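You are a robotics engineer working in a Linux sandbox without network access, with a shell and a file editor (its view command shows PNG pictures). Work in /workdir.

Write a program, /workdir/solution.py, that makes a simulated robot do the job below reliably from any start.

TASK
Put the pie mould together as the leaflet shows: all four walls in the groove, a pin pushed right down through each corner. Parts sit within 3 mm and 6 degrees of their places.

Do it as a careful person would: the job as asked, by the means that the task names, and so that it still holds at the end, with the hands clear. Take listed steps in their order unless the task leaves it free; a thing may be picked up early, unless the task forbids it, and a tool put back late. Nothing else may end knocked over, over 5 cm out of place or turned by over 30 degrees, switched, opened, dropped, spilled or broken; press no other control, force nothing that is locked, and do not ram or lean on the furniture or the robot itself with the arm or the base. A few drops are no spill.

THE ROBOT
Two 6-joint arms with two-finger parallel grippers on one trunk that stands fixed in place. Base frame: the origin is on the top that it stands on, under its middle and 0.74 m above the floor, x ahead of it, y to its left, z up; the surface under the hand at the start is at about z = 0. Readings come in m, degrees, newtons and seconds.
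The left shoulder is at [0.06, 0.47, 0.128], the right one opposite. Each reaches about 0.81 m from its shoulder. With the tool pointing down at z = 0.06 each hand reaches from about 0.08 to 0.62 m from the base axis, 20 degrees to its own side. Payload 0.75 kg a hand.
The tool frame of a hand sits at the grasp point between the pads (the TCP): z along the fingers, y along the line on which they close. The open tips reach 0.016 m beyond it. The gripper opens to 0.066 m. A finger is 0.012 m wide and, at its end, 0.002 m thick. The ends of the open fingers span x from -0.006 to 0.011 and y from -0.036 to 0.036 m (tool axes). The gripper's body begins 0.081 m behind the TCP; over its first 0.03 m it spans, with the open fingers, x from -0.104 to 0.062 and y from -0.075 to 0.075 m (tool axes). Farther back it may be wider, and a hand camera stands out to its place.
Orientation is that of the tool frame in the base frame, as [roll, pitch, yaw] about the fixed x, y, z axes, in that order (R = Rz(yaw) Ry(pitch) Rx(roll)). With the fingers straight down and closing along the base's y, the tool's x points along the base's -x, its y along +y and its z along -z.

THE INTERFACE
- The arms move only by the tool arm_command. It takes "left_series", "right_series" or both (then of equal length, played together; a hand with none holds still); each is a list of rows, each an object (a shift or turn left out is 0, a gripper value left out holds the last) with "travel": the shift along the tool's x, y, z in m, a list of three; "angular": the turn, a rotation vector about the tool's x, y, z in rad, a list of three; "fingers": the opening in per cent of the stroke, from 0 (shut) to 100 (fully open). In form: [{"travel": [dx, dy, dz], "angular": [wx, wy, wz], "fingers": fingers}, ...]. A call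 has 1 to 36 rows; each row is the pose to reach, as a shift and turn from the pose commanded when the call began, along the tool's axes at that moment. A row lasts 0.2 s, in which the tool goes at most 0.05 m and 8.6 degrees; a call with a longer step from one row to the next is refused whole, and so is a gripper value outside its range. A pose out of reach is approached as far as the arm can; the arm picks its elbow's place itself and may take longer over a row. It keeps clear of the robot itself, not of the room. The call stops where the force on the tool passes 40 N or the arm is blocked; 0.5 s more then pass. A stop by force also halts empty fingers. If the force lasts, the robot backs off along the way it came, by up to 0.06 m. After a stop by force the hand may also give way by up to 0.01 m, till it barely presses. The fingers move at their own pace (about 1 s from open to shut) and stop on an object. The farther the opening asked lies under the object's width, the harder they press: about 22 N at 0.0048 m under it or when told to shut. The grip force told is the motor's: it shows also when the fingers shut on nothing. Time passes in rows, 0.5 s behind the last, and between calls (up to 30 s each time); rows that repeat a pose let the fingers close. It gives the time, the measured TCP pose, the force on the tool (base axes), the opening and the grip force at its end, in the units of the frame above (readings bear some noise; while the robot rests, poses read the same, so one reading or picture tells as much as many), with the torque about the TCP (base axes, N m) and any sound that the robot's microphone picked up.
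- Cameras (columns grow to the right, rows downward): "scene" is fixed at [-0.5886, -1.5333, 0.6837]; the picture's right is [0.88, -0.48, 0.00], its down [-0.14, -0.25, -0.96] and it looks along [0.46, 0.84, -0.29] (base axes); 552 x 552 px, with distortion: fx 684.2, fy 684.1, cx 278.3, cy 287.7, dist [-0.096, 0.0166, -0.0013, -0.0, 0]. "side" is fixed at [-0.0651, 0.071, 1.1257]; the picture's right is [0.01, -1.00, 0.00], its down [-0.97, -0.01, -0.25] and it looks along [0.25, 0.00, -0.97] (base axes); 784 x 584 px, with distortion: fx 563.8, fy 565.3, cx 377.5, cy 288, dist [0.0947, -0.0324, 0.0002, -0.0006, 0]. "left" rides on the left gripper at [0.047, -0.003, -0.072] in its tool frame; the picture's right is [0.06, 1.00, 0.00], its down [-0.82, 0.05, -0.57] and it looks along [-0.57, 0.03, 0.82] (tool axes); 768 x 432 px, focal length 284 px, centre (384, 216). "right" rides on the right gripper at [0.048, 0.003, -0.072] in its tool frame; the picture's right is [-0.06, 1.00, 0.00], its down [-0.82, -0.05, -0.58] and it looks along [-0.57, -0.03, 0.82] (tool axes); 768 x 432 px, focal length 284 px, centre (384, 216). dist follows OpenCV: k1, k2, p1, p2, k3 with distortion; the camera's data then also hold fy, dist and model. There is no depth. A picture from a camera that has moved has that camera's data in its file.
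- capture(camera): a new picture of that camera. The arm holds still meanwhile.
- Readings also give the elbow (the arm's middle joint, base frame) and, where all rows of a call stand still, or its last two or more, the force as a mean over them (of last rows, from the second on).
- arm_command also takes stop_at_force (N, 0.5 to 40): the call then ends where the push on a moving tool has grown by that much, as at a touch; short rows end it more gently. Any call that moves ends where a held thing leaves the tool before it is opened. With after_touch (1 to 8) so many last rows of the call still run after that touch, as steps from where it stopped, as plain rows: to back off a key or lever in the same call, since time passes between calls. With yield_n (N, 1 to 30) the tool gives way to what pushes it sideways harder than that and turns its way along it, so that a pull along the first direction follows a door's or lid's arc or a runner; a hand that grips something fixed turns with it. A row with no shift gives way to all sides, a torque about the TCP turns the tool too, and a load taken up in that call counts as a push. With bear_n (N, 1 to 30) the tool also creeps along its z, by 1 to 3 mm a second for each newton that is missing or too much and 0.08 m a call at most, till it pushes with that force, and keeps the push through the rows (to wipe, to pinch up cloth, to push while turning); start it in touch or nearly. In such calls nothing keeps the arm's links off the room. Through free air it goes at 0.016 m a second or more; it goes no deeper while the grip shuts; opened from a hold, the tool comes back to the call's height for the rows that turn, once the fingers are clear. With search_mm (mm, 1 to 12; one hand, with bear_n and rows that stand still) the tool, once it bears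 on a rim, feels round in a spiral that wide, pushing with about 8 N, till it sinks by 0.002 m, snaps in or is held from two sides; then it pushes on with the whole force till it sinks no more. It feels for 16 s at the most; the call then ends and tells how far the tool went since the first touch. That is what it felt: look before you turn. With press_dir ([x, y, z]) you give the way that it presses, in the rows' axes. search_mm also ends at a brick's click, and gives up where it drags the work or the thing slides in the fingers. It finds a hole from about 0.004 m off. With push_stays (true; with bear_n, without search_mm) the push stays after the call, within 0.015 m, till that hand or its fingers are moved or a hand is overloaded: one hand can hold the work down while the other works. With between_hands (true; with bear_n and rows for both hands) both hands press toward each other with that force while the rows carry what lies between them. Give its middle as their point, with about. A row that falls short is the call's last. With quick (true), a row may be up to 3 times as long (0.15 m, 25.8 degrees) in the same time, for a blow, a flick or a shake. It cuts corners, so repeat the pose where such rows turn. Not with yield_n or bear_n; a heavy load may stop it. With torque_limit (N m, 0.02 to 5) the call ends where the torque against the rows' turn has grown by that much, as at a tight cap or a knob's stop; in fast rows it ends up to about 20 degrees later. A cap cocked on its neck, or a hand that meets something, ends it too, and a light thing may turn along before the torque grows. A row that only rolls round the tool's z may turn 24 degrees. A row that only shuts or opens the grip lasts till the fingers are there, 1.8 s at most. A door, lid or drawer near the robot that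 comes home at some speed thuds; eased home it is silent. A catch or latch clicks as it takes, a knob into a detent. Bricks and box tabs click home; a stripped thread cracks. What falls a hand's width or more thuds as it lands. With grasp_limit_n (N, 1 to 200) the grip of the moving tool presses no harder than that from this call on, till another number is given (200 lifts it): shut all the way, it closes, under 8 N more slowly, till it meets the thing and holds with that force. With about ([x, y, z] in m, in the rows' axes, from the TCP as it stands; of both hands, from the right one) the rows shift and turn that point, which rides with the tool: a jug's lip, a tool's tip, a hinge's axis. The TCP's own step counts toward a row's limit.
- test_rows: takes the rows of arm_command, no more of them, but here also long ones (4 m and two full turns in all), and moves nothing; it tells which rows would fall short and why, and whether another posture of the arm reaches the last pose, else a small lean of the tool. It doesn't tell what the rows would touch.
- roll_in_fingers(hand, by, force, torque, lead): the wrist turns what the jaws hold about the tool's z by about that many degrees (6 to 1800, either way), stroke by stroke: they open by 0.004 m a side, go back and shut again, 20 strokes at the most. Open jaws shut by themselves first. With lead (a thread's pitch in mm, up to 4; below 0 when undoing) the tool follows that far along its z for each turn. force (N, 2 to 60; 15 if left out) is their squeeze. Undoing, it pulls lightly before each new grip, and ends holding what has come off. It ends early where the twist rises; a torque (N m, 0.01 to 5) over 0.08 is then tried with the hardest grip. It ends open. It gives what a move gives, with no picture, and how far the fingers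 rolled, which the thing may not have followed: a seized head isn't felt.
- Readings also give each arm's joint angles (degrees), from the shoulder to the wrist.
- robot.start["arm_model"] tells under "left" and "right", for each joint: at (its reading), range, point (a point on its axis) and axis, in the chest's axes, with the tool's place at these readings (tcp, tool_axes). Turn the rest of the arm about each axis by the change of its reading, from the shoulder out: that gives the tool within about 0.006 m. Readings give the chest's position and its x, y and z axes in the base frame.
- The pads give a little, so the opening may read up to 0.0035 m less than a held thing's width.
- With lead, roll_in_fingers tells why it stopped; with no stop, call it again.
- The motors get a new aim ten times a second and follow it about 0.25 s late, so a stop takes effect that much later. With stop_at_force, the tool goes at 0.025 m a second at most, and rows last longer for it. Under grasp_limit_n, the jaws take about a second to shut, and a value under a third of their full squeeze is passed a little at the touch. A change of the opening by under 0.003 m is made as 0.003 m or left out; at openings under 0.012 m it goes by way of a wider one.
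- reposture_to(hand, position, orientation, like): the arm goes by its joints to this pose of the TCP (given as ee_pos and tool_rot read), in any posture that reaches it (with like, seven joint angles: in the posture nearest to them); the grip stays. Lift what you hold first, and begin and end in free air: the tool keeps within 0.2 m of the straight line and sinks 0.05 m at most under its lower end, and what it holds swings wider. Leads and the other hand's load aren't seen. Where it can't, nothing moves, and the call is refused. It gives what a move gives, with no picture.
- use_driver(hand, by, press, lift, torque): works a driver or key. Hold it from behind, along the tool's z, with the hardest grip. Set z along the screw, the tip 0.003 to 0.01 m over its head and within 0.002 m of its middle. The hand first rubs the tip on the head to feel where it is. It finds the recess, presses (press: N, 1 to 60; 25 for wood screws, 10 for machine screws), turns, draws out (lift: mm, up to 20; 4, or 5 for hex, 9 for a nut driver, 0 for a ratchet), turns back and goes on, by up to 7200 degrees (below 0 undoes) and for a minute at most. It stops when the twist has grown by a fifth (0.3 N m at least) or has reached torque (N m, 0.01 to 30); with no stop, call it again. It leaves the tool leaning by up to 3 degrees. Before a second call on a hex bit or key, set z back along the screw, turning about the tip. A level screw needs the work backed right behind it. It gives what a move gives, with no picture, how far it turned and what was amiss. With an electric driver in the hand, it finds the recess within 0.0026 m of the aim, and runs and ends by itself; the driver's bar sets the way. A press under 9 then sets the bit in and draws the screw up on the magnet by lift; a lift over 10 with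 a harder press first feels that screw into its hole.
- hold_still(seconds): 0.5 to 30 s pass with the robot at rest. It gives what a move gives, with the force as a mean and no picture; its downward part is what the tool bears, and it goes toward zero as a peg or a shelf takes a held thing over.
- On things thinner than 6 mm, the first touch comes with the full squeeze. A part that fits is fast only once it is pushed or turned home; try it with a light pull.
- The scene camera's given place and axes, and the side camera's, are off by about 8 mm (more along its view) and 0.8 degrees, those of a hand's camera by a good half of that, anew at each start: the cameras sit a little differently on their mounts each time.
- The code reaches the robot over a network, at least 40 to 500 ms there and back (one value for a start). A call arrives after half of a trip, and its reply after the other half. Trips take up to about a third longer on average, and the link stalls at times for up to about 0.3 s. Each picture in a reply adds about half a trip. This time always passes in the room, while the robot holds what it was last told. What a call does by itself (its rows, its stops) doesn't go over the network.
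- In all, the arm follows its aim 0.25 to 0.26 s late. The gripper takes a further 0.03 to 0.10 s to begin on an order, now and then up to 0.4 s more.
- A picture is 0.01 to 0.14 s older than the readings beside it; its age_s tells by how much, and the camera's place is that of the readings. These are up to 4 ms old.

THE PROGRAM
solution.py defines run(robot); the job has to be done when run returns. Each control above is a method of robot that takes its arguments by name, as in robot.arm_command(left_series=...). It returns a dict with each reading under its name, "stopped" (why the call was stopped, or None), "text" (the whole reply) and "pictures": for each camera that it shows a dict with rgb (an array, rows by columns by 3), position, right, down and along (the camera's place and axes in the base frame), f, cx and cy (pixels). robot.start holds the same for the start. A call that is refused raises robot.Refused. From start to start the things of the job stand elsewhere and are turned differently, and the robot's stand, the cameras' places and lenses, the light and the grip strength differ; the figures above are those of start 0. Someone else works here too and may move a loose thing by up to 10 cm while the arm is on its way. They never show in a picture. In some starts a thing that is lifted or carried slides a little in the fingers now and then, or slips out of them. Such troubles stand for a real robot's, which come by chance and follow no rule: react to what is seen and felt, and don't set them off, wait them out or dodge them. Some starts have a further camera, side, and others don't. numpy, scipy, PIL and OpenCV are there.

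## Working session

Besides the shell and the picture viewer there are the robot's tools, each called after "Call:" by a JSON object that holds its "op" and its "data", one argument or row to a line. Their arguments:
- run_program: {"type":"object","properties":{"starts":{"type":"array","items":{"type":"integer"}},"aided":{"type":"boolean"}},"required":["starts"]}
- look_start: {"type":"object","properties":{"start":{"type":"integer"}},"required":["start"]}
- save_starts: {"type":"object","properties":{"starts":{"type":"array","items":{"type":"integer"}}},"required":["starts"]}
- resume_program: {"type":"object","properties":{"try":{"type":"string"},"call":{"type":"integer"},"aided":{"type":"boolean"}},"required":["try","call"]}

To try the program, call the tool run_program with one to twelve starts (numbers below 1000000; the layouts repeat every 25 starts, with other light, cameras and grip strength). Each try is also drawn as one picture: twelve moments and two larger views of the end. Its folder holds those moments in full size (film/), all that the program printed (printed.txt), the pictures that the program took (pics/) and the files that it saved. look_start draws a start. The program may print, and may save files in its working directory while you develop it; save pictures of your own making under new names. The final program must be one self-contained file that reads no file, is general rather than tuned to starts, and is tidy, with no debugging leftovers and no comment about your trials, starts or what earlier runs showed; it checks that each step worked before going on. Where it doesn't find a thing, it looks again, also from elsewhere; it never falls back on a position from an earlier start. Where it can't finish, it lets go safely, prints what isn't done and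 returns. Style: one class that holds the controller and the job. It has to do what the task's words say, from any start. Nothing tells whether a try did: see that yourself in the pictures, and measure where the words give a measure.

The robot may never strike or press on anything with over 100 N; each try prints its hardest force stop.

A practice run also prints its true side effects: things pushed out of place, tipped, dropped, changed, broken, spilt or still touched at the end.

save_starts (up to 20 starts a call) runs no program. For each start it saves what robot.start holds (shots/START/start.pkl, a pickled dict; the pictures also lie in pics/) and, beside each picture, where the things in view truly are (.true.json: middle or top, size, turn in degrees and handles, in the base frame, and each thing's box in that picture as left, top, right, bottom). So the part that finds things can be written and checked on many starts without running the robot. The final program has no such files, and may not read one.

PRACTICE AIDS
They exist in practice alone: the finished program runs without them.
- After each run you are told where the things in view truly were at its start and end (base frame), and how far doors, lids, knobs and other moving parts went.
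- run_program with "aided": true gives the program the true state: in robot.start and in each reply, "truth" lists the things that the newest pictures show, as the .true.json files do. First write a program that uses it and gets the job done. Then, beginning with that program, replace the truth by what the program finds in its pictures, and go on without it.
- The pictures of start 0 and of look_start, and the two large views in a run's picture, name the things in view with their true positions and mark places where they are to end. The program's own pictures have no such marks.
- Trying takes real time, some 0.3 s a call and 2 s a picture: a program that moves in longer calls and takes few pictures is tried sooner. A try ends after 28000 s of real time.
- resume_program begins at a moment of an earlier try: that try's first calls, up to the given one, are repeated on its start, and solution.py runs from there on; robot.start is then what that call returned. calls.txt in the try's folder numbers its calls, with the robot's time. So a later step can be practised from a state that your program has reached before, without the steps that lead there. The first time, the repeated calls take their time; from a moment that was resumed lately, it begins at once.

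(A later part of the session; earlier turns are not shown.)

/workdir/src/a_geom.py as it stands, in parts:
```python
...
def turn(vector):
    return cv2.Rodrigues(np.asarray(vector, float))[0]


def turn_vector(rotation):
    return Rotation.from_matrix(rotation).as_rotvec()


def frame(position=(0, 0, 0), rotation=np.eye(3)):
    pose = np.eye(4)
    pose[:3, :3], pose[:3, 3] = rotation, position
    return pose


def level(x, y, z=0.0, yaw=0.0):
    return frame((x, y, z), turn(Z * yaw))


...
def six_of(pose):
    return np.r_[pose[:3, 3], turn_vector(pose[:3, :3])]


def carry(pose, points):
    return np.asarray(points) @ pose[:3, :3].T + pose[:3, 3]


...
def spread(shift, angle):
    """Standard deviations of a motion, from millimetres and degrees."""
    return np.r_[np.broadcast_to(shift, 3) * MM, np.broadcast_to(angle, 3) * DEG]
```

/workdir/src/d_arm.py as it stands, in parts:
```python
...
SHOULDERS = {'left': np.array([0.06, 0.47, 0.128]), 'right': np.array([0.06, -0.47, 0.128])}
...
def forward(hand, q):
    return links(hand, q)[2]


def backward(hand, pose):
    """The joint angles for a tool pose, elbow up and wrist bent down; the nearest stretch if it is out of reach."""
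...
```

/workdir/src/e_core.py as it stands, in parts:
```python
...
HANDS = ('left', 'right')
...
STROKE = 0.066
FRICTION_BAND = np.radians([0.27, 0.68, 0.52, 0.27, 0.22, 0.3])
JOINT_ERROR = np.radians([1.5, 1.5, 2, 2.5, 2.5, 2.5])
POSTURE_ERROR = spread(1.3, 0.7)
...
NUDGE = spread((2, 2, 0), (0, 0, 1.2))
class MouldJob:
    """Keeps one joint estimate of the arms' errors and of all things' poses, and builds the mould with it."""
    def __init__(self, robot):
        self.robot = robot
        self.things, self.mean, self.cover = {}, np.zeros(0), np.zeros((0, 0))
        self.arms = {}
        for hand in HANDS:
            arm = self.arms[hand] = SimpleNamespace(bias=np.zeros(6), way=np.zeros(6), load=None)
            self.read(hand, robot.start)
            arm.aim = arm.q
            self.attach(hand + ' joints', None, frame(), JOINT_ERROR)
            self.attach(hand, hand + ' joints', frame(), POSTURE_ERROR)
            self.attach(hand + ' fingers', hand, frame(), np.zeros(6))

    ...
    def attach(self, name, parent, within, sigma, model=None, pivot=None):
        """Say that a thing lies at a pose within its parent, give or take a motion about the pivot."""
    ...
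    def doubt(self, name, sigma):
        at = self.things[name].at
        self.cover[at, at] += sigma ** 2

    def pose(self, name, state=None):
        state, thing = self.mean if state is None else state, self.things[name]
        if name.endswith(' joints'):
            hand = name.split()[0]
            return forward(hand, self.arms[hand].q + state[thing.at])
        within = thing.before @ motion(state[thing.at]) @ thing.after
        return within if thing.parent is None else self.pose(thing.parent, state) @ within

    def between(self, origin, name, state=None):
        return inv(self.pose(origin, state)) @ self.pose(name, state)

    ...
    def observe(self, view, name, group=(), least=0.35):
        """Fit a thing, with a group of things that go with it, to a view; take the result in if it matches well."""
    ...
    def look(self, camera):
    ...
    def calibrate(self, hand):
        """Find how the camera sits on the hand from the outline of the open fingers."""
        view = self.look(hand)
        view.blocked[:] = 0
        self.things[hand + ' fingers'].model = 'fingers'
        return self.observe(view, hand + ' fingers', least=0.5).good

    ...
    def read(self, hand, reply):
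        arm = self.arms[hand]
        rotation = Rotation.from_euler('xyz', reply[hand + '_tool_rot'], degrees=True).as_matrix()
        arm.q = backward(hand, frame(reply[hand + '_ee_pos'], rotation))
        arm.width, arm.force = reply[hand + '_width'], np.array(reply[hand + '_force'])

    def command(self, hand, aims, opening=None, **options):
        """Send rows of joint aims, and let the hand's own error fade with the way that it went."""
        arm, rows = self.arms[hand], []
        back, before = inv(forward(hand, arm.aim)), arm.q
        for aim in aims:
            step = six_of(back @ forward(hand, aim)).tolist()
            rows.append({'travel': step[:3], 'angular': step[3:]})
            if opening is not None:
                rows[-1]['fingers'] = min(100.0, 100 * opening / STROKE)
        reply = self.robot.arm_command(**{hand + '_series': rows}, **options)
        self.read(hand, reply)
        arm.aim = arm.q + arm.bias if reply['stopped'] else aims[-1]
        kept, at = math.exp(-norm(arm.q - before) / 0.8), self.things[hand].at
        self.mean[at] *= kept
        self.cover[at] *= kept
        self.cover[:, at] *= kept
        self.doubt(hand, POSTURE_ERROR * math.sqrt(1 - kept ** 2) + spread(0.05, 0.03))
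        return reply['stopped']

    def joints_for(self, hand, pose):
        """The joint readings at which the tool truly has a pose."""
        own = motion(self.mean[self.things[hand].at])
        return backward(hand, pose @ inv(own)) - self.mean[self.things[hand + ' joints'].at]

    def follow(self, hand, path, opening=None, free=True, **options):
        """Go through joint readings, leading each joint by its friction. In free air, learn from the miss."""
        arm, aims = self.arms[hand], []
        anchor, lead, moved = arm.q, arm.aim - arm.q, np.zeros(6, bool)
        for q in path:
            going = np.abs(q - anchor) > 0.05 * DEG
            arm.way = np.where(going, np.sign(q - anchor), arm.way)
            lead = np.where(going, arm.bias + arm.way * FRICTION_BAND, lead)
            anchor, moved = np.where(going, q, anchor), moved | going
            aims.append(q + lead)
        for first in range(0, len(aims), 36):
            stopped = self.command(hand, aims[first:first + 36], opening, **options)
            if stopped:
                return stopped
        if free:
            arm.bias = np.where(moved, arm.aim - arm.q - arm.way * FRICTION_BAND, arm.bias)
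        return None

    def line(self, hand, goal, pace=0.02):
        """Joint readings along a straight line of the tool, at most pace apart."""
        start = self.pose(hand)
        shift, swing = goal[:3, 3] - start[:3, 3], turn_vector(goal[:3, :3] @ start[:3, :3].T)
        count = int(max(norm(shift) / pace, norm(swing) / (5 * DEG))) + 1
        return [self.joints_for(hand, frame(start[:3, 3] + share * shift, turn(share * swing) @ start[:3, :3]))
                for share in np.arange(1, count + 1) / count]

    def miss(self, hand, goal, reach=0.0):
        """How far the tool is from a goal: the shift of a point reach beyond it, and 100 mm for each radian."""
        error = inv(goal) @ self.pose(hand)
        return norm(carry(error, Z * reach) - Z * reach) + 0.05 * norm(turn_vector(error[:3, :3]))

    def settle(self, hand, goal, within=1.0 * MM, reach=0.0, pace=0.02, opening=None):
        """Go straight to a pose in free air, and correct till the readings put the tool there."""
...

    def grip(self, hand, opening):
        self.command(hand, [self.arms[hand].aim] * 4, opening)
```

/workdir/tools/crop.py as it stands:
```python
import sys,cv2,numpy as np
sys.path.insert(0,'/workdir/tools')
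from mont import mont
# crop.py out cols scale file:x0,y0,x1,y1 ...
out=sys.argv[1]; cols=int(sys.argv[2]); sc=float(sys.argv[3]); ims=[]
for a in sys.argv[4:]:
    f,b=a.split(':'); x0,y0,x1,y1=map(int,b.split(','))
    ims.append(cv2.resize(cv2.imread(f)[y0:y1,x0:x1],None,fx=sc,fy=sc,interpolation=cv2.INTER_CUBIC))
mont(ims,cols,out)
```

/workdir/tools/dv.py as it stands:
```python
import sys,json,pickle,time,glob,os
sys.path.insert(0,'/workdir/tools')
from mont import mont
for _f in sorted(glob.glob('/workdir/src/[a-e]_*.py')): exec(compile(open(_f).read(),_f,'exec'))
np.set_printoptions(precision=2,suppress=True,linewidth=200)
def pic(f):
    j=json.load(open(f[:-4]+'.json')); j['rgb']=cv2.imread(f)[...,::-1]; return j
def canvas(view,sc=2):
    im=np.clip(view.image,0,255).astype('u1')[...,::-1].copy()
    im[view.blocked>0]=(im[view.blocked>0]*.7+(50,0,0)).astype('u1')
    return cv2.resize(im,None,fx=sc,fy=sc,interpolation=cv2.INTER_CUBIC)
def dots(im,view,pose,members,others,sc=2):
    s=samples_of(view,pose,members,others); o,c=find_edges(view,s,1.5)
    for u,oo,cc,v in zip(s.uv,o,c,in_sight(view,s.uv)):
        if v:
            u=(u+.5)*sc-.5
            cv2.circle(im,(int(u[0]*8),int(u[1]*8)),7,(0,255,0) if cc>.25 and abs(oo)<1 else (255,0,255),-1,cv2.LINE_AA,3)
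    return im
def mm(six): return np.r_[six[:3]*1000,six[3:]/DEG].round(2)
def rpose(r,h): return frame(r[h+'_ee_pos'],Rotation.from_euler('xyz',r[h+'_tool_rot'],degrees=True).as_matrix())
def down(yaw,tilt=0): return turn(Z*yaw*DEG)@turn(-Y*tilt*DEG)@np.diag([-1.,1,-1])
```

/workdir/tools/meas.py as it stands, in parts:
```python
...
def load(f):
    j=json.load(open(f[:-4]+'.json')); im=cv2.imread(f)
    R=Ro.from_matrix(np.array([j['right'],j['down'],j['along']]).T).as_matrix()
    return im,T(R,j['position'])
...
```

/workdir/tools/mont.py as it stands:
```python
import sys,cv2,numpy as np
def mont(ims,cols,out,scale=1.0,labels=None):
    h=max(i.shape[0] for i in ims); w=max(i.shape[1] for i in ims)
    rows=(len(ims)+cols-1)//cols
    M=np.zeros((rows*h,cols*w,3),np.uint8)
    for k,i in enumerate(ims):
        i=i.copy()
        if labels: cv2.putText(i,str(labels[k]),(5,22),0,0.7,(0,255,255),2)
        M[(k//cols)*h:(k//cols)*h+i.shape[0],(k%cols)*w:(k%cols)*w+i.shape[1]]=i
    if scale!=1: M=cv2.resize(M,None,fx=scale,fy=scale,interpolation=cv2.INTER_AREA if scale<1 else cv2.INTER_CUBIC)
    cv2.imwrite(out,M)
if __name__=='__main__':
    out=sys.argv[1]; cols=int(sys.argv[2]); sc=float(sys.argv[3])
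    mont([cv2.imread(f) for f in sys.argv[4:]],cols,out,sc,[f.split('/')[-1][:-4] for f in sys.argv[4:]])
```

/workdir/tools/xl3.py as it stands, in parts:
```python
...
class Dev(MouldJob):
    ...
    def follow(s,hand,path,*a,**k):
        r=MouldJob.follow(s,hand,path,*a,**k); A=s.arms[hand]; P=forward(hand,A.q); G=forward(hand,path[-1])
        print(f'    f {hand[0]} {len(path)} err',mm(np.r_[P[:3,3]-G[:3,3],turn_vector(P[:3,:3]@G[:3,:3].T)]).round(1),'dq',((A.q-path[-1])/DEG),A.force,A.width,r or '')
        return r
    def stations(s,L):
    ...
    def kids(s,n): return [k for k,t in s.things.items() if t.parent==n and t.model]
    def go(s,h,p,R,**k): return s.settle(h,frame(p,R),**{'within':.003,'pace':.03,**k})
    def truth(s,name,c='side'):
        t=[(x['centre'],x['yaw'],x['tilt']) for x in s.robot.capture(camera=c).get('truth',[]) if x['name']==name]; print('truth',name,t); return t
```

```bash
cd /workdir/tools; cat > t7.py <<'E'
from dv import *
for st in (0,3,6):
    L=pickle.load(open(f'/workdir/runs/008_start{st}/L.pkl','rb'))
    for h in HANDS:
        D=[l for l in L if l[0]==h][3:]; a=np.array([l[3] for l in D])/DEG; q0,q1,q2=(np.array([l[k] for l in D])/DEG for k in (4,5,6)); old=np.array([l[2] for l in D])/DEG
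        lag=a-q1; lag-=lag.mean(0); a0=a-a.mean(0)
        print(st,h,q1[0],'lag sd',lag.std(0))
        for j in (2,3,4):
            o=[k for k in range(6) if k!=j]
            A=np.c_[lag[:,o],a0,np.tanh((q1-q0)[:,j]/.15),np.ones(len(a))]; c=np.linalg.lstsq(A,lag[:,j],rcond=None)[0]
            print('   j',j,'lag',c[:5],'aim',c[5:11],'band',c[11].round(2),'res',(lag[:,j]-A@c).std().round(3))
E
python3 t7.py
```

```text
0 left [-74.    28.3   57.82   0.73  93.86  17.35] lag sd [0.25 0.66 0.4  0.16 0.26 0.23]
   j 2 lag [ 0.07 -0.19  0.07 -0.74  0.13] aim [-0.07  0.14  0.21  0.08 -0.07 -0.01] band 0.23 res 0.246
   j 3 lag [-0.2  -0.01  0.03  0.07  0.03] aim [ 0.1   0.03  0.    0.2   0.08 -0.04] band 0.05 res 0.1
   j 4 lag [-0.02  0.02 -0.31  0.28  0.04] aim [0.   0.02 0.14 0.01 0.12 0.1 ] band -0.08 res 0.22
0 right [ 53.8  -20.64 120.98  -0.81  82.42 -36.45] lag sd [0.26 0.39 0.44 0.14 0.16 0.33]
   j 2 lag [ 0.24 -0.1   0.23 -0.71 -0.16] aim [-0.31  0.06  0.25 -0.03  0.12  0.07] band 0.27 res 0.166
   j 3 lag [-0.24 -0.05  0.01  0.04 -0.18] aim [ 0.12  0.01 -0.    0.07 -0.02  0.09] band 0.03 res 0.105
   j 4 lag [ 0.23  0.14 -0.22  0.03 -0.09] aim [-0.14  0.01  0.09 -0.02  0.2   0.01] band -0.0 res 0.118
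3 left [-74.    28.98  57.35   0.41  95.    17.03] lag sd [0.24 0.68 0.37 0.15 0.25 0.22]
   j 2 lag [ 0.13 -0.22 -0.05 -0.77  0.05] aim [-0.07  0.14  0.21  0.1  -0.   -0.02] band 0.18 res 0.24
   j 3 lag [-0.34  0.04 -0.03 -0.12 -0.08] aim [ 0.16 -0.    0.06  0.13  0.01  0.02] band 0.05 res 0.1
   j 4 lag [-0.12  0.16 -0.26 -0.35  0.17] aim [ 0.07 -0.05  0.18  0.16  0.23 -0.05] band -0.09 res 0.174
3 right [ 54.99 -21.   120.97  -1.45  82.57 -35.28] lag sd [0.25 0.35 0.43 0.16 0.13 0.24]
   j 2 lag [ 0.27 -0.16  0.29 -0.54 -0.02] aim [-0.29  0.08  0.28 -0.11  0.17  0.02] band 0.23 res 0.192
   j 3 lag [-0.3   0.09  0.05  0.06 -0.27] aim [ 0.15 -0.03 -0.03  0.14  0.    0.04] band 0.04 res 0.107
   j 4 lag [ 0.13  0.13 -0.15  0.03  0.08] aim [-0.12 -0.01  0.09 -0.    0.18 -0.01] band 0.0 res 0.108
6 left [-74.06  28.21  58.07   0.71  94.34  17.1 ] lag sd [0.27 0.67 0.37 0.15 0.26 0.25]
   j 2 lag [-0.08 -0.06  0.03 -1.09  0.1 ] aim [ 0.03  0.09  0.3   0.08  0.11 -0.05] band 0.21 res 0.22
   j 3 lag [-0.21  0.06 -0.01 -0.14 -0.01] aim [ 0.19 -0.03  0.05  0.15 -0.03  0.06] band 0.04 res 0.11
   j 4 lag [-0.12  0.1  -0.33 -0.26  0.19] aim [ 0.05 -0.02  0.25  0.15  0.28 -0.06] band -0.08 res 0.146
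6 right [ 54.48 -20.68 120.66  -1.04  83.11 -36.24] lag sd [0.24 0.4  0.5  0.14 0.17 0.27]
   j 2 lag [ 0.03 -0.21  0.26 -0.52 -0.17] aim [-0.16  0.08  0.36 -0.04  0.1   0.05] band 0.25 res 0.209
   j 3 lag [-0.12  0.16  0.05 -0.01 -0.16] aim [-0.02 -0.04 -0.01  0.02  0.08  0.05] band 0.07 res 0.097
   j 4 lag [-0.02  0.14 -0.16 -0.03 -0.05] aim [ 0.06 -0.06  0.07  0.12  0.12  0.11] band 0.0 res 0.142
```

```bash
cd /workdir; python3 - <<'E'
s=open('src/e_core.py').read()
s=s.replace("FRICTION_BAND = np.radians([0.27, 0.68, 0.52, 0.27, 0.22, 0.3])\n","")
s=s.replace("SimpleNamespace(bias=np.zeros(6), way=np.zeros(6), load=None)","SimpleNamespace(load=None)")
s=s.replace("            arm.aim = arm.q\n","            arm.aim, arm.leads = arm.q, np.outer((-1, 1), friction_band(hand, arm.q))\n")
s=s.replace("arm.aim = arm.q + arm.bias if","arm.aim = arm.q + arm.leads.mean(0) if")
i=s.index("    def follow("); j=s.index("    def line(")
s=s[:i]+'''    def follow(self, hand, path, opening=None, free=True, **options):
        """Go through joint readings, leading each joint by its friction. In free air, learn the leads from the miss."""
        arm, aims, joints = self.arms[hand], [], np.arange(6)
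        anchor, lead, way = arm.q, arm.aim - arm.q, np.zeros(6, int)
        widening = friction_band(hand, path[-1]) - friction_band(hand, arm.q)
        arm.leads = arm.leads + np.outer((-1, 1), widening)
        moved, far = np.zeros(6, bool), np.abs(path[-1] - arm.q) > 1.5 * DEG
        for q in path:
            going = np.abs(q - anchor) > 0.06 * DEG
            way, anchor, moved = np.where(going, q > anchor, way), np.where(going, q, anchor), moved | going
            lead = np.where(going, arm.leads[way, joints], lead)
            aims.append(q + lead)
        for first in range(0, len(aims), 36):
            stopped = self.command(hand, aims[first:first + 36], opening, **options)
            if stopped:
                return stopped
        if free:
            error = np.where(moved, arm.aim - arm.q - arm.leads[way, joints], 0)
            arm.leads[way, joints] += error
            middle = arm.leads[way, joints] - (2 * way - 1) * friction_band(hand, arm.q)
            arm.leads = np.where(far, middle + np.outer((-1, 1), friction_band(hand, arm.q)), arm.leads)
        return None

'''+s[j:]
s=s.replace('''        count = int(max(norm(shift) / pace, norm(swing) / (5 * DEG))) + 1
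        return [self.joints_for(hand, frame(start[:3, 3] + share * shift, turn(share * swing) @ start[:3, :3]))
                for share in np.arange(1, count + 1) / count]''','''        return [self.joints_for(hand, frame(start[:3, 3] + share * shift, turn(share * swing) @ start[:3, :3]))
                for share in eased(max(norm(shift) / pace, norm(swing) / (6 * DEG)))]''')
s=s.replace('''    def grip(''','''    def trim(self, hand, goal, point, within=0.4 * MM):
        """Bring a point of the tool frame over its place at the goal, and the tool to its heading, by the wrist alone."""
        def error(pose):
            return np.r_[(carry(pose, point) - carry(goal, point))[:2], 0.05 * turn_vector(pose[:3, :3] @ goal[:3, :3].T)[2]]

        arm = self.arms[hand]
        for _ in range(4):
            now = self.pose(hand)
            if norm(error(now)) < within:
                return True
            back = inv(forward(hand, arm.q)) 
            slope = np.array([error(now @ back @ forward(hand, arm.q + step)) - error(now) for step in np.eye(6)[3:] * 1e-4])
            change = np.r_[0, 0, 0, np.linalg.solve(slope.T / 1e-4, -error(now))]
            self.follow(hand, [arm.q + share * change for share in eased(0)])
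        return norm(error(self.pose(hand))) < 2 * within

    def grip(''')
open('src/e_core.py','w').write(s)
s=open('src/d_arm.py').read()
s+='''

def friction_band(hand, q):
    """How far each joint's aim may differ from its angle before it moves; the shoulder's grows with the reach."""
    reach = norm((forward(hand, q)[:3, 3] - SHOULDERS[hand])[:2])
    return np.radians([0.25, 0.05 + 1.25 * reach, 0.45, 0.08, 0.06, 0.2])


def eased(steps):
    """Shares of a way in about that many even steps, with a gentle end."""
    sizes = np.r_[np.ones(int(steps) + 1), 0.6, 0.25]
    return np.cumsum(sizes) / sizes.sum()
'''
open('src/d_arm.py','w').write(s)
s=open('tools/xl3.py').read()
s=s.replace("np.r_[P[:3,3]-G[:3,3],","np.r_[carry(P,Z*.08)-carry(G,Z*.08),")
s+='''    def trim(s,h,goal,point,within=.0004):
        r=MouldJob.trim(s,h,goal,point,within); P=s.pose(h)
        print('   trim',r,mm(np.r_[carry(P,point)-carry(goal,point),turn_vector(P[:3,:3]@goal[:3,:3].T)])); return r
'''
open('tools/xl3.py','w').write(s)
E
cat > solution.py <<'E'
import sys; sys.path.insert(0,'/workdir/tools')
from xl3 import *
def run(robot):
    s=Dev(robot); h='right'
    for k in HANDS: s.calibrate(k)
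    s.stations(0)
    s.go(h,[.25,-.33,.2],down(90))
    w='short 1'; G=lambda z: s.pose(w)@frame((0,0,z),down(180))
    s.settle(h,G(.12),.003,opening=.04); v=s.look(h); s.observe(v,'narrow rack',s.kids('narrow rack'))
    s.settle(h,G(.078),.002); v=s.look(h); s.observe(v,'narrow rack',s.kids('narrow rack')); s.observe(v,w)
    s.trim(h,G(.078),Z*.01)
    s.grip(h,0); s.grip(h,0); print('width',s.arms[h].width); s.doubt(w,spread(1,1)); s.doubt(h,spread(.5,.3)); s.doubt('narrow rack',NUDGE)
    s.attach(w,h,s.between(h,w),spread((2,1,2),(1,2,1)),pivot=frame()); s.doubt(h,spread(.5,.3))
    s.follow(h,s.line(h,frame(Z*.11)@s.pose(h),.01),free=False)
    v=s.look(h); s.observe(v,w)
    s.go('left',[.25,.25,.25],down(-90))
    s.go('left',[.17,.07,.11],down(-90,50))
    s.go(h,[.2,-.15,.19],down(90)); s.go(h,[.17,-.02,.2],down(0))
    v=s.look('left'); s.go('left',[.13,.07,.11],down(-60,50)); v=s.look('left'); s.go('left',[.17,.09,.12],down(-90,35))
    seat=level(-.092,0,.004,-90*DEG)
    def T(dz):
        a=[s.pose('base')@seat@level(0,0,dz,k*math.pi)@s.between(w,h) for k in (0,1)]
        return min(a,key=lambda g:s.miss(h,g))
    def see(cams=HANDS):
        for c in cams:
            v=s.look(c); s.observe(v,'base'); s.observe(v,w)
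        a=[inv(seat)@s.between('base',w)@level(0,0,0,k*math.pi) for k in (0,1)]
        print('REL',mm(six_of(max(a,key=np.trace))))
    s.settle(h,T(.04),.003,.07); see([h])
    for trial,dz in enumerate((-.001,.001,-.004,0.003)):
        s.settle(h,T(.028),.0015,.07)
        s.settle(h,T(.015),.003,.07,pace=.004); see()
        s.trim(h,T(.015),Z*.078)
        s.follow(h,s.line(h,frame(Z*(dz-(s.pose(w)[2,3]-.004)))@s.pose(h),.003),free=False); s.doubt('base',NUDGE); s.doubt(h,spread(.5,.3)); s.doubt(w,spread(.5,.5))
        see([h])
        s.attach(w,'base',s.between('base',w),spread((1,1,2),(4,1,1)))
        s.grip(h,.025); see([h]); s.truth('short mould wall','left')
        g=T0=s.pose(h); s.follow(h,s.line(h,frame(Z*.04)@s.pose(h),.01))
        s.doubt(w,spread((1,1,1),(4,1,1))); see([h]); s.truth('short mould wall','left')
        if trial==3: break
        g=min([s.pose('base')@seat@frame((0,0,.078),down(180*k)) for k in (0,1)],key=lambda g:s.miss(h,g))
        s.settle(h,g,.002); s.trim(h,g,Z*.01); s.grip(h,0); s.grip(h,0)
        s.attach(w,h,inv(frame((0,0,.078),down(0))),spread((2,1,2),(1,2,1)),pivot=frame())
        s.follow(h,s.line(h,frame(Z*.04)@s.pose(h),.01),free=False); s.doubt('base',NUDGE); see([h])
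E
```

```text
(no output)
```

Call:
{"op": "run_program", "data": {
  "starts": [0],
  "aided": true
}}

```text
start 0: the program crashed; ended at 44 s after 29 calls; force stops 0; side effects: pm end is still touched; picture: runs/009_start0/film.png
truly, at the start (base frame, m): mould base middle [0.159, 0.019, 0.007], turned 88.0 degrees; short mould wall middle [0.26, -0.29, 0.052], turned -61.0 degrees; long mould wall middle [0.132, 0.275, 0.052], turned -81.0 degrees; short mould wall middle [0.312, -0.261, 0.052], turned -61.0 degrees; long mould wall middle [0.191, 0.285, 0.052], turned -81.0 degrees; corner pin middle [0.042, -0.1, 0.058], turned -95.0 degrees; corner pin middle [0.035, -0.145, 0.058], turned -95.0 degrees; corner pin middle [0.031, -0.19, 0.058], turned -95.0 degrees; corner pin middle [0.027, -0.237, 0.058], turned -95.0 degrees; narrow rack middle [0.286, -0.276, 0.015], turned -61.0 degrees; wide rack middle [0.161, 0.28, 0.015], turned -81.0 degrees; leaflet middle [0.491, -0.119, 0.133], turned -94.0 degrees
truly, at the end (base frame, m): mould base middle [0.159, 0.019, 0.007], turned 88.0 degrees; short mould wall middle [0.166, -0.015, 0.162], turned 179.0 degrees; long mould wall middle [0.132, 0.275, 0.052], turned -81.0 degrees; short mould wall middle [0.311, -0.262, 0.052], turned -61.0 degrees; long mould wall middle [0.191, 0.285, 0.052], turned -81.0 degrees; corner pin middle [0.042, -0.1, 0.058], turned -95.0 degrees; corner pin middle [0.035, -0.145, 0.058], turned -95.0 degrees; corner pin middle [0.031, -0.19, 0.058], turned -95.0 degrees; corner pin middle [0.027, -0.237, 0.058], turned -95.0 degrees; wide rack middle [0.161, 0.28, 0.015], turned -81.0 degrees; pin block middle [0.034, -0.169, 0.018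], turned -95.0 degrees; narrow rack middle [0.285, -0.276, 0.015], turned -61.0 degrees; leaflet middle [0.491, -0.119, 0.133], turned -94.0 degrees
.5 -4.6 -0.8  0.2  0.2] dq [ 0.19  0.49  0.29 -0.15 -0.01 -0.02] [-1.2 -1.7 -0.6] 0.0022 
    f r 3 err [ 0.3  0.6 -0.3 -0.1  0.1 -0.4] dq [-0.06  0.22 -0.19  0.08  0.06  0.39] [ 0.6  0.  -2.5] 0.0022 
    f r 17 err [-0.8 -1.1 -5.2 -0.7  0.1  0.6] dq [ 0.12  0.45  0.29 -0.1  -0.03 -0.48] [-1.8 -3.7 -1.9] 0.0022 
    f r 3 err [ 0.6  0.4 -0.5 -0.3 -0.2 -0. ] dq [ 0.08  0.36 -0.48 -0.24  0.33  0.1 ] [-0.5  0.6 -2.3] 0.0022 
    f l 8 err [ 2.1  5.4 -6.6  1.   0.7  1.3] dq [ 0.    0.35  0.12 -2.25  0.65  0.95] [ 0.6  2.9 -0.6] 0.0661 
    f l 3 err [-1.1 -2.2  1.5 -0.6  0.2  0.2] dq [-0.22  0.13 -0.15  0.91  0.09 -1.41] [-0.1  0.1 -1.7] 0.0661 
    f l 8 err [ -1.7 -13.2   2.1  -6.2  -3.   13. ] dq [ -9.99  -1.68   5.76  34.63 -15.08 -48.94] [-5.6 -1.  -3.1] 0.0661 
    f l 5 err [ -1.4 -14.    3.9  -6.4  -3.2  13.1] dq [-10.06  -1.82   5.73  35.26 -15.18 -49.61] [-5.1 -1.2 -3.5] 0.0661 
Traceback (most recent call last):
  File "solution.py", line 19, in run
    v=s.look('left'); s.go('left',[.13,.07,.11],down(-60,50)); v=s.look('left'); s.go('left',[.17,.09,.12],down(-90,35))
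                                                                                 ~~~~^^^^^^^^^^^^^^^^^^^^^^^^^^^^^^^^^^^
  File "/workdir/tools/xl3.py", line 27, in go
    def go(s,h,p,R,**k): return s.settle(h,frame(p,R),**{'within':.003,'pace':.03,**k})
                                ~~~~~~~~^^^^^^^^^^^^^^^^^^^^^^^^^^^^^^^^^^^^^^^^^^^^^^^
  File "/workdir/src/e_core.py", line 176, in settle
    if self.follow(hand, self.line(hand, goal, pace), opening):
       ~~~~~~~~~~~^^^^^^^^^^^^^^^^^^^^^^^^^^^^^^^^^^^^^^^^^^^^
  File "/workdir/tools/xl3.py", line 14, in follow
    r=MouldJob.follow(s,hand,path,*a,**k); A=s.arms[hand]; P=forward(hand,A.q); G=forward(hand,path[-1])
  File "/workdir/src/e_core.py", line 151, in follow
    stopped = self.command(hand, aims[first:first + 36], opening, **options)
  File "/workdir/src/e_core.py", line 123, in command
    reply = self.robot.arm_command(**{hand + '_series': rows}, **options)
Refused: row 1 steps farther than a row can; nothing moved
```

```bash
cd /workdir/runs/009_start0; sed 's/ sd \[.*//' printed.txt | cut -c1-150 | tail -n +3| head -150; ls pics/*.png | head -14
```

```text
    f r 18 err [-0.3 -1.2 -1.4 -0.5 -0.3 -0.3] dq [ 0.5  -0.1   0.35 -0.58 -0.19  0.85] [2.5 1.6 1.1] 0.0661 
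    f r 7 err [ 2.2 -1.3 -1.4 -0.1 -0.   0.1] dq [-0.41  0.27  0.03 -0.1  -0.28 -0.48] [-0.1 -0.1  0.4] 0.04 
  o3 r narrow rack m 0.64 n 239 |x| 1.8 d [-11.38  -5.15   3.2   -0.86   3.65  -0.8 ]
    f r 4 err [ 1.5 -0.1  0.9 -0.1 -0.3 -0.1] dq [ 0.1  -0.05 -0.17 -0.35  0.04  0.37] [-0.1  0.1  1.7] 0.04 
  o4 r narrow rack m 0.55 n 229 |x| 0.5 d [-0.41  0.27 -0.04 -0.02  0.14  0.06]
  o4 r short 1 m 0.52 n 90 |x| 0.6 d [-0.08 -0.08  0.13 -0.05  0.08  0.07]
    f r 3 err [-1.6 -1.4 -1.6 -0.2  0.5 -0.3] dq [-0.14  0.2   0.16  0.14  0.12  0.09] [-0.3 -0.1  1.4] 0.04 
    f r 3 err [-1.3 -0.9 -0.1 -0.1  0.3  0.3] dq [-0.09  0.02  0.    0.12  0.32 -0.45] [-0.2  0.5  0.4] 0.04 
    f r 3 err [ 0.8  0.6  0.   0.1 -0.2  0.3] dq [-0.01  0.03 -0.03  0.01 -0.17 -0.32] [-1.3 -1.2  0.6] 0.04 
    f r 3 err [ 0.4  0.6 -0.1  0.1 -0.1  0.3] dq [ 0.03  0.03 -0.01  0.03 -0.14 -0.29] [1.1 0.8 0.4] 0.04 
   trim True [ 0.28  0.5  -1.    0.13  0.03  0.3 ]
width 0.0022
    f r 14 err [-1.8  0.8 -1.4  0.1  0.2 -0.5] dq [ 0.13 -0.05  0.34  0.24 -0.21  0.58] [ 0.  -0.1 -2.7] 0.0022 
  o5 r short 1 m 0.41 n 62 |x| 0.4 d [-0.23  0.1   0.84  0.02  0.2   0.08]
    f l 18 err [ 0.6  1.4 -0.8  0.5 -0.1 -0. ] dq [-0.11  0.16  0.    0.4   0.15 -0.09] [ 1.8 -2.5  1.2] 0.0661 
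    f l 11 err [ 3.8  2.6 -2.1  0.4 -0.6  0.2] dq [ 0.36 -0.02  0.18  0.65 -0.32 -0.01] [ 0.1 -0.4  1.3] 0.0661 
    f l 3 err [ 0.1  0.3 -1.6  0.4 -0.1 -0. ] dq [-0.08  0.18 -0.17  1.22 -0.14 -1.15] [-0.1  2.9 -0.2] 0.0661 
    f r 8 err [-1.1 -1.5 -4.6 -0.8  0.2  0.2] dq [ 0.19  0.49  0.29 -0.15 -0.01 -0.02] [-1.2 -1.7 -0.6] 0.0022 
    f r 3 err [ 0.3  0.6 -0.3 -0.1  0.1 -0.4] dq [-0.06  0.22 -0.19  0.08  0.06  0.39] [ 0.6  0.  -2.5] 0.0022 
    f r 17 err [-0.8 -1.1 -5.2 -0.7  0.1  0.6] dq [ 0.12  0.45  0.29 -0.1  -0.03 -0.48] [-1.8 -3.7 -1.9] 0.0022 
    f r 3 err [ 0.6  0.4 -0.5 -0.3 -0.2 -0. ] dq [ 0.08  0.36 -0.48 -0.24  0.33  0.1 ] [-0.5  0.6 -2.3] 0.0022 
    f l 8 err [ 2.1  5.4 -6.6  1.   0.7  1.3] dq [ 0.    0.35  0.12 -2.25  0.65  0.95] [ 0.6  2.9 -0.6] 0.0661 
    f l 3 err [-1.1 -2.2  1.5 -0.6  0.2  0.2] dq [-0.22  0.13 -0.15  0.91  0.09 -1.41] [-0.1  0.1 -1.7] 0.0661 
    f l 8 err [ -1.7 -13.2   2.1  -6.2  -3.   13. ] dq [ -9.99  -1.68   5.76  34.63 -15.08 -48.94] [-5.6 -1.  -3.1] 0.0661 
    f l 5 err [ -1.4 -14.    3.9  -6.4  -3.2  13.1] dq [-10.06  -1.82   5.73  35.26 -15.18 -49.61] [-5.1 -1.2 -3.5] 0.0661 
Traceback (most recent call last):
  File "solution.py", line 19, in run
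    v=s.look('left'); s.go('left',[.13,.07,.11],down(-60,50)); v=s.look('left'); s.go('left',[.17,.09,.12],down(-90,35))
                                                                                 ~~~~^^^^^^^^^^^^^^^^^^^^^^^^^^^^^^^^^^^
  File "/workdir/tools/xl3.py", line 27, in go
    def go(s,h,p,R,**k): return s.settle(h,frame(p,R),**{'within':.003,'pace':.03,**k})
                                ~~~~~~~~^^^^^^^^^^^^^^^^^^^^^^^^^^^^^^^^^^^^^^^^^^^^^^^
  File "/workdir/src/e_core.py", line 176, in settle
    if self.follow(hand, self.line(hand, goal, pace), opening):
       ~~~~~~~~~~~^^^^^^^^^^^^^^^^^^^^^^^^^^^^^^^^^^^^^^^^^^^^
  File "/workdir/tools/xl3.py", line 14, in follow
    r=MouldJob.follow(s,hand,path,*a,**k); A=s.arms[hand]; P=forward(hand,A.q); G=forward(hand,path[-1])
  File "/workdir/src/e_core.py", line 151, in follow
    stopped = self.command(hand, aims[first:first + 36], opening, **options)
  File "/workdir/src/e_core.py", line 123, in command
    reply = self.robot.arm_command(**{hand + '_series': rows}, **options)
Refused: row 1 steps farther than a row can; nothing moved
pics/000_left.png
pics/000_right.png
pics/000_scene.png
pics/000_side.png
pics/001_left.png
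pics/002_right.png
pics/006_right.png
pics/008_right.png
pics/018_right.png
pics/028_left.png
pics/031_left.png
```

```bash
cd /workdir/runs/009_start0; tail -5 calls.txt; python3 ../../tools/mont.py ../../view/m.png 2 1.25 pics/028_left.png pics/031_left.png; cd ../../tools; python3 -c "
from dv import *
for p,R in (([.17,.07,.11],down(-90,50)),([.13,.07,.11],down(-60,50)),([.17,.09,.12],down(-90,35))): print(backward('left',frame(p,R))/DEG)"
```

```text
24 39.9 s arm_command
25 41.0 s arm_command
26 41.1 s capture
27 42.8 s arm_command
28 43.5 s arm_command
[-66.    -3.68 133.69 -82.24  18.33  97.81]
[ -91.39   -4.16  134.25   79.96   23.9  -100.46]
[-67.49  -6.24 126.05 -26.15  29.89  41.81]
```

View /workdir/view/m.png

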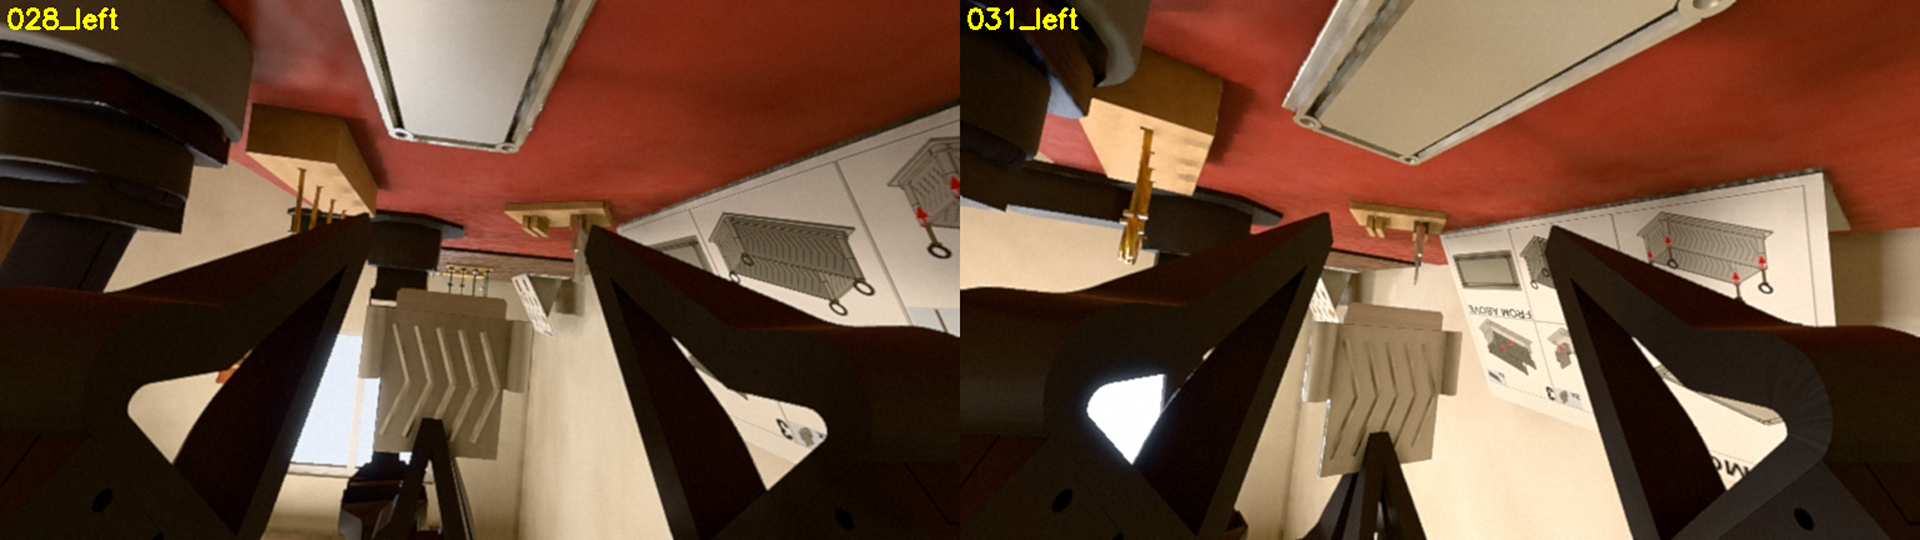

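```bash
cd /workdir/tools; python3 crop.py ../view/m.png 2 5 ../runs/009_start0/pics/028_left.png:270,215,450,385 ../runs/009_start0/pics/031_left.png:250,225,430,395
```

```text
(no output)
```

View /workdir/view/m.png

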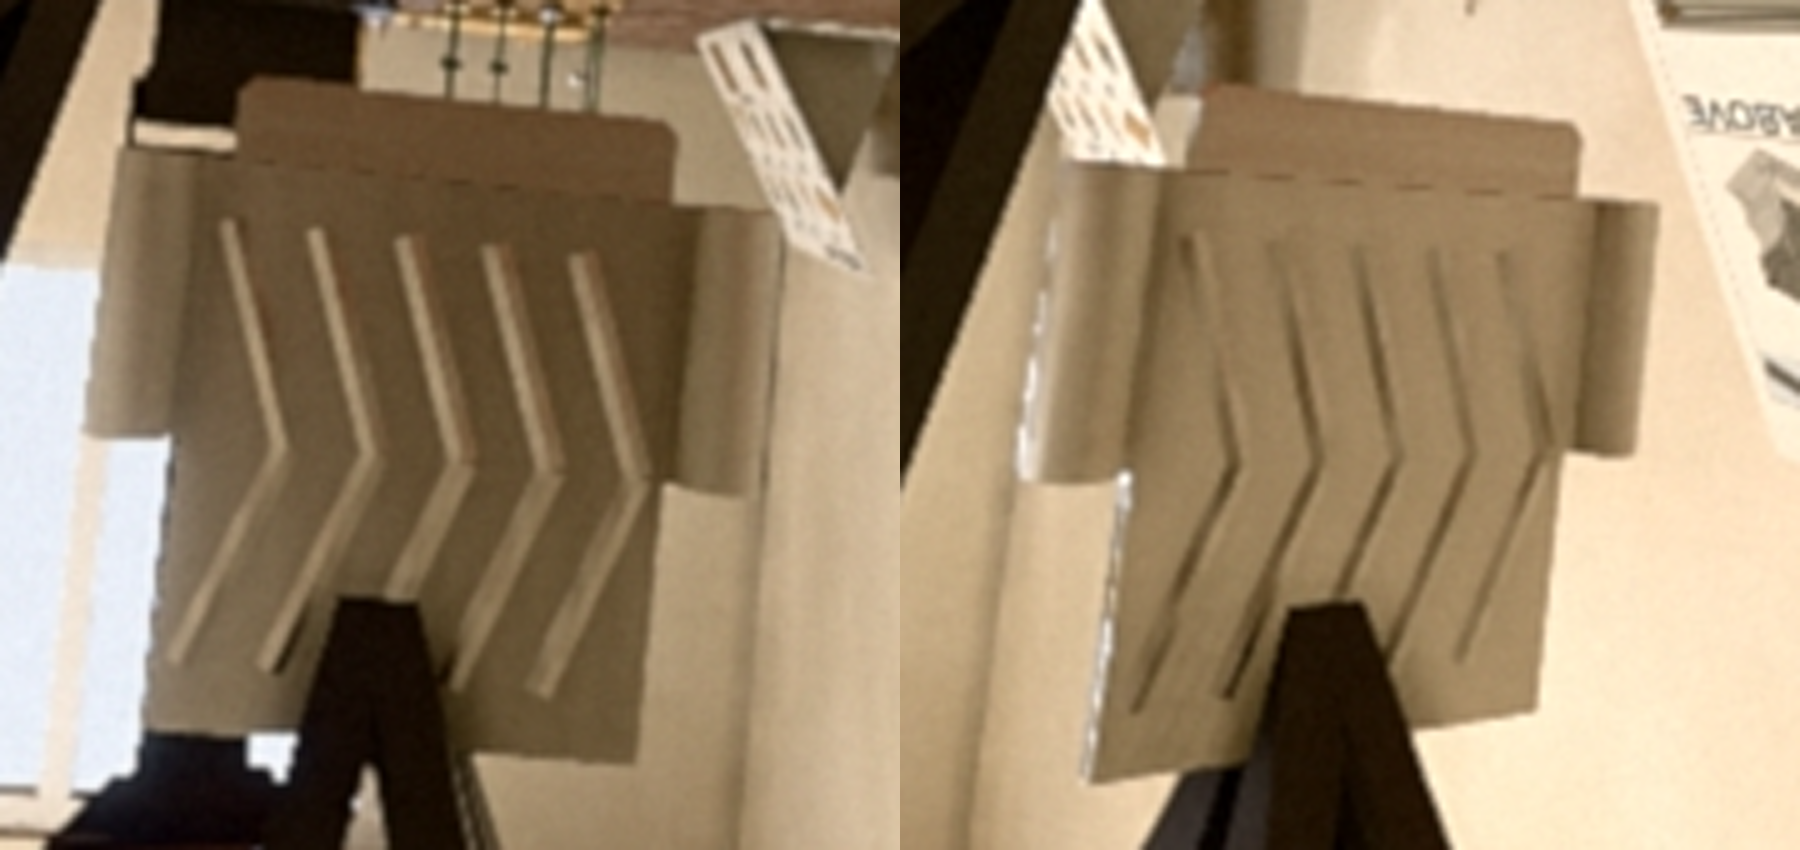

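```bash
cd /workdir; python3 - <<'E'
s=open('solution.py').read()
s=s.replace("    s.go('left',[.17,.07,.11],down(-90,50))\n","    s.go('left',[.17,.09,.14],down(-90,25))\n")
s=s.replace("s.go(h,[.17,-.02,.2],down(0))","s.go(h,[.17,-.07,.17],down(0))")
s=s.replace("    v=s.look('left'); s.go('left',[.13,.07,.11],down(-60,50)); v=s.look('left'); s.go('left',[.17,.09,.12],down(-90,35))\n","")
s=s.replace("s.settle(h,T(.015),.003,.07,pace=.004); see()","s.settle(h,T(.015),.003,.07,pace=.004); see([h])")
open('solution.py','w').write(s)
E
```

```text
(no output)
```

Call:
{"op": "run_program", "data": {
  "starts": [0],
  "aided": true
}}

```text
start 0: the program ran to its end; ended at 127 s after 101 calls; force stops 0; side effects: none; picture: runs/010_start0/film.png
truly, at the start (base frame, m): mould base middle [0.159, 0.019, 0.007], turned 88.0 degrees; short mould wall middle [0.26, -0.29, 0.052], turned -61.0 degrees; long mould wall middle [0.132, 0.275, 0.052], turned -81.0 degrees; short mould wall middle [0.312, -0.261, 0.052], turned -61.0 degrees; long mould wall middle [0.191, 0.285, 0.052], turned -81.0 degrees; corner pin middle [0.042, -0.1, 0.058], turned -95.0 degrees; corner pin middle [0.035, -0.145, 0.058], turned -95.0 degrees; corner pin middle [0.031, -0.19, 0.058], turned -95.0 degrees; corner pin middle [0.027, -0.237, 0.058], turned -95.0 degrees; narrow rack middle [0.286, -0.276, 0.015], turned -61.0 degrees; wide rack middle [0.161, 0.28, 0.015], turned -81.0 degrees; leaflet middle [0.491, -0.119, 0.133], turned -94.0 degrees
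truly, at the end (base frame, m): mould base middle [0.159, 0.018, 0.007], turned 87.0 degrees; short mould wall middle [0.154, -0.074, 0.044], turned 177.0 degrees; long mould wall middle [0.132, 0.275, 0.052], turned -81.0 degrees; short mould wall middle [0.313, -0.261, 0.052], turned -61.0 degrees; long mould wall middle [0.191, 0.285, 0.052], turned -81.0 degrees; corner pin middle [0.042, -0.1, 0.058], turned -95.0 degrees; corner pin middle [0.035, -0.145, 0.058], turned -95.0 degrees; corner pin middle [0.031, -0.19, 0.058], turned -95.0 degrees; corner pin middle [0.027, -0.237, 0.058], turned -95.0 degrees; pin block middle [0.034, -0.169, 0.018], turned -95.0 degrees; wide rack middle [0.161, 0.28, 0.015], turned -81.0 degrees; narrow rack middle [0.286, -0.275, 0.015], turned -61.0 degrees; leaflet middle [0.491, -0.119, 0.133], turned -94.0 degrees
0.1 -0.2] dq [-0.03 -0.   -0.1   0.13  0.17  0.1 ] [0.2 0.6 1.1] 0.025 
   trim True [-0.22 -0.04  0.53 -0.01  0.22 -0.17]
    f r 7 err [ 0.1 -0.3 -1.  -0.2 -0.1  0.2] dq [ 0.1   0.11  0.03 -0.18 -0.02 -0.02] [ 0.2 -0.6 -2.2] 0.0022 
  o21 r base m 0.71 n 196 |x| 0.6 d [-0.04 -0.02  0.14  0.31 -0.03 -0.05] sd [0.12 0.09 0.29 0.24 0.21 0.08] 0.4s
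  o21 r short 1 m 0.41 n 61 |x| 0.8 d [ 0.42  0.77  0.18  0.67 -0.3   0.34] sd [0.34 0.47 0.29 0.36 0.27 0.21] 0.1s
REL [-0.82  0.32 39.03  0.4  -0.44  0.4 ]
    f r 3 err [-0.3 -0.  -0.6 -0.1 -0.1  0.5] dq [ 0.13  0.11 -0.05 -0.14  0.03 -0.34] [0.  0.3 0.3] 0.0022 
    f r 6 err [-0.6  0.8  1.1 -0.1  0.1  0.5] dq [ 0.08  0.14 -0.42  0.03  0.4  -0.37] [0.5 0.  0.5] 0.0022 
  o22 r base m 0.76 n 166 |x| 1.7 d [ 0.42  1.14  0.3  -0.08 -0.03  0.04] sd [0.12 0.09 0.28 0.25 0.17 0.07] 0.3s
  o22 r short 1 m 0.43 n 61 |x| 0.1 d [ 0.03  0.01 -0.01 -0.   -0.02  0.  ] sd [0.25 0.34 0.22 0.26 0.19 0.16] 0.1s
REL [ 0.53  0.35 15.81 -0.13  0.15  0.4 ]
    f r 3 err [ 0.7 -0.7 -1.  -0.1 -0.1 -0.2] dq [-0.04  0.03  0.16 -0.13 -0.13  0.19] [0.1 0.4 0.3] 0.0022 
    f r 3 err [-0.   0.2 -1.1  0.   0.  -0.3] dq [-0.03  0.05  0.16  0.07 -0.27  0.22] [ 0.5  1.2 -0.3] 0.0022 
   trim True [-0.1   0.13 -1.32 -0.07  0.36 -0.28]
    f r 6 err [ 0.3 -0.5 -0.3  0.1 -0.1  0.1] dq [-0.03 -0.14  0.28 -0.03 -0.24 -0.15] [-0.7  1.2  1. ] 0.0022 
  o23 r base m 0.71 n 109 |x| 0.4 d [-0.17  0.27 -0.31 -0.08  0.14  0.1 ] sd [0.12 0.14 0.35 0.45 0.2  0.07] 0.8s
  o23 r short 1 m 0.45 n 60 |x| 0.4 d [ 0.07  0.28 -0.02  0.24 -0.05  0.02] sd [0.31 0.4  0.26 0.3  0.24 0.18] 0.3s
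REL [ 0.34  0.07  2.78  0.41  0.37 -0.23]
  o24 r base m 0.68 n 114 |x| 1.2 d [-0.13 -0.28 -0.13 -0.09 -0.03 -0.09] sd [0.11 0.14 0.34 0.42 0.17 0.07] 0.4s
  o24 r short 1 m 0.48 n 88 |x| 1.3 d [-0.49 -0.35 -2.19 -0.26 -0.5  -0.17] sd [0.27 0.25 0.44 0.21 0.21 0.14] 0.1s
REL [-0.19 -0.24  0.75  0.11 -0.02 -0.4 ]
truth short mould wall [([0.154, -0.074, 0.044], 177.0, 0), ([0.313, -0.261, 0.052], -61.0, 0)]
    f r 7 err [-0.3  1.3 -0.3  0.3  0.2 -0.1] dq [-0.12  0.06 -0.    0.32 -0.24 -0.16] [ 0.3  0.  -1.8] 0.025 
  o25 r base m 0.68 n 199 |x| 1.3 d [-0.33 -0.33  0.22  0.33 -0.06 -0.01] sd [0.11 0.09 0.25 0.24 0.18 0.07] 0.4s
  o25 r short 1 m 0.54 n 88 |x| 0.3 d [ 0.16 -0.01 -0.26 -0.   -0.03 -0.  ] sd [0.38 0.32 0.55 0.26 0.33 0.18] 0.1s
REL [-0.03 -0.25  0.44  0.08 -0.28 -0.41]
truth short mould wall [([0.154, -0.074, 0.044], 177.0, 0), ([0.313, -0.261, 0.052], -61.0, 0)]
```

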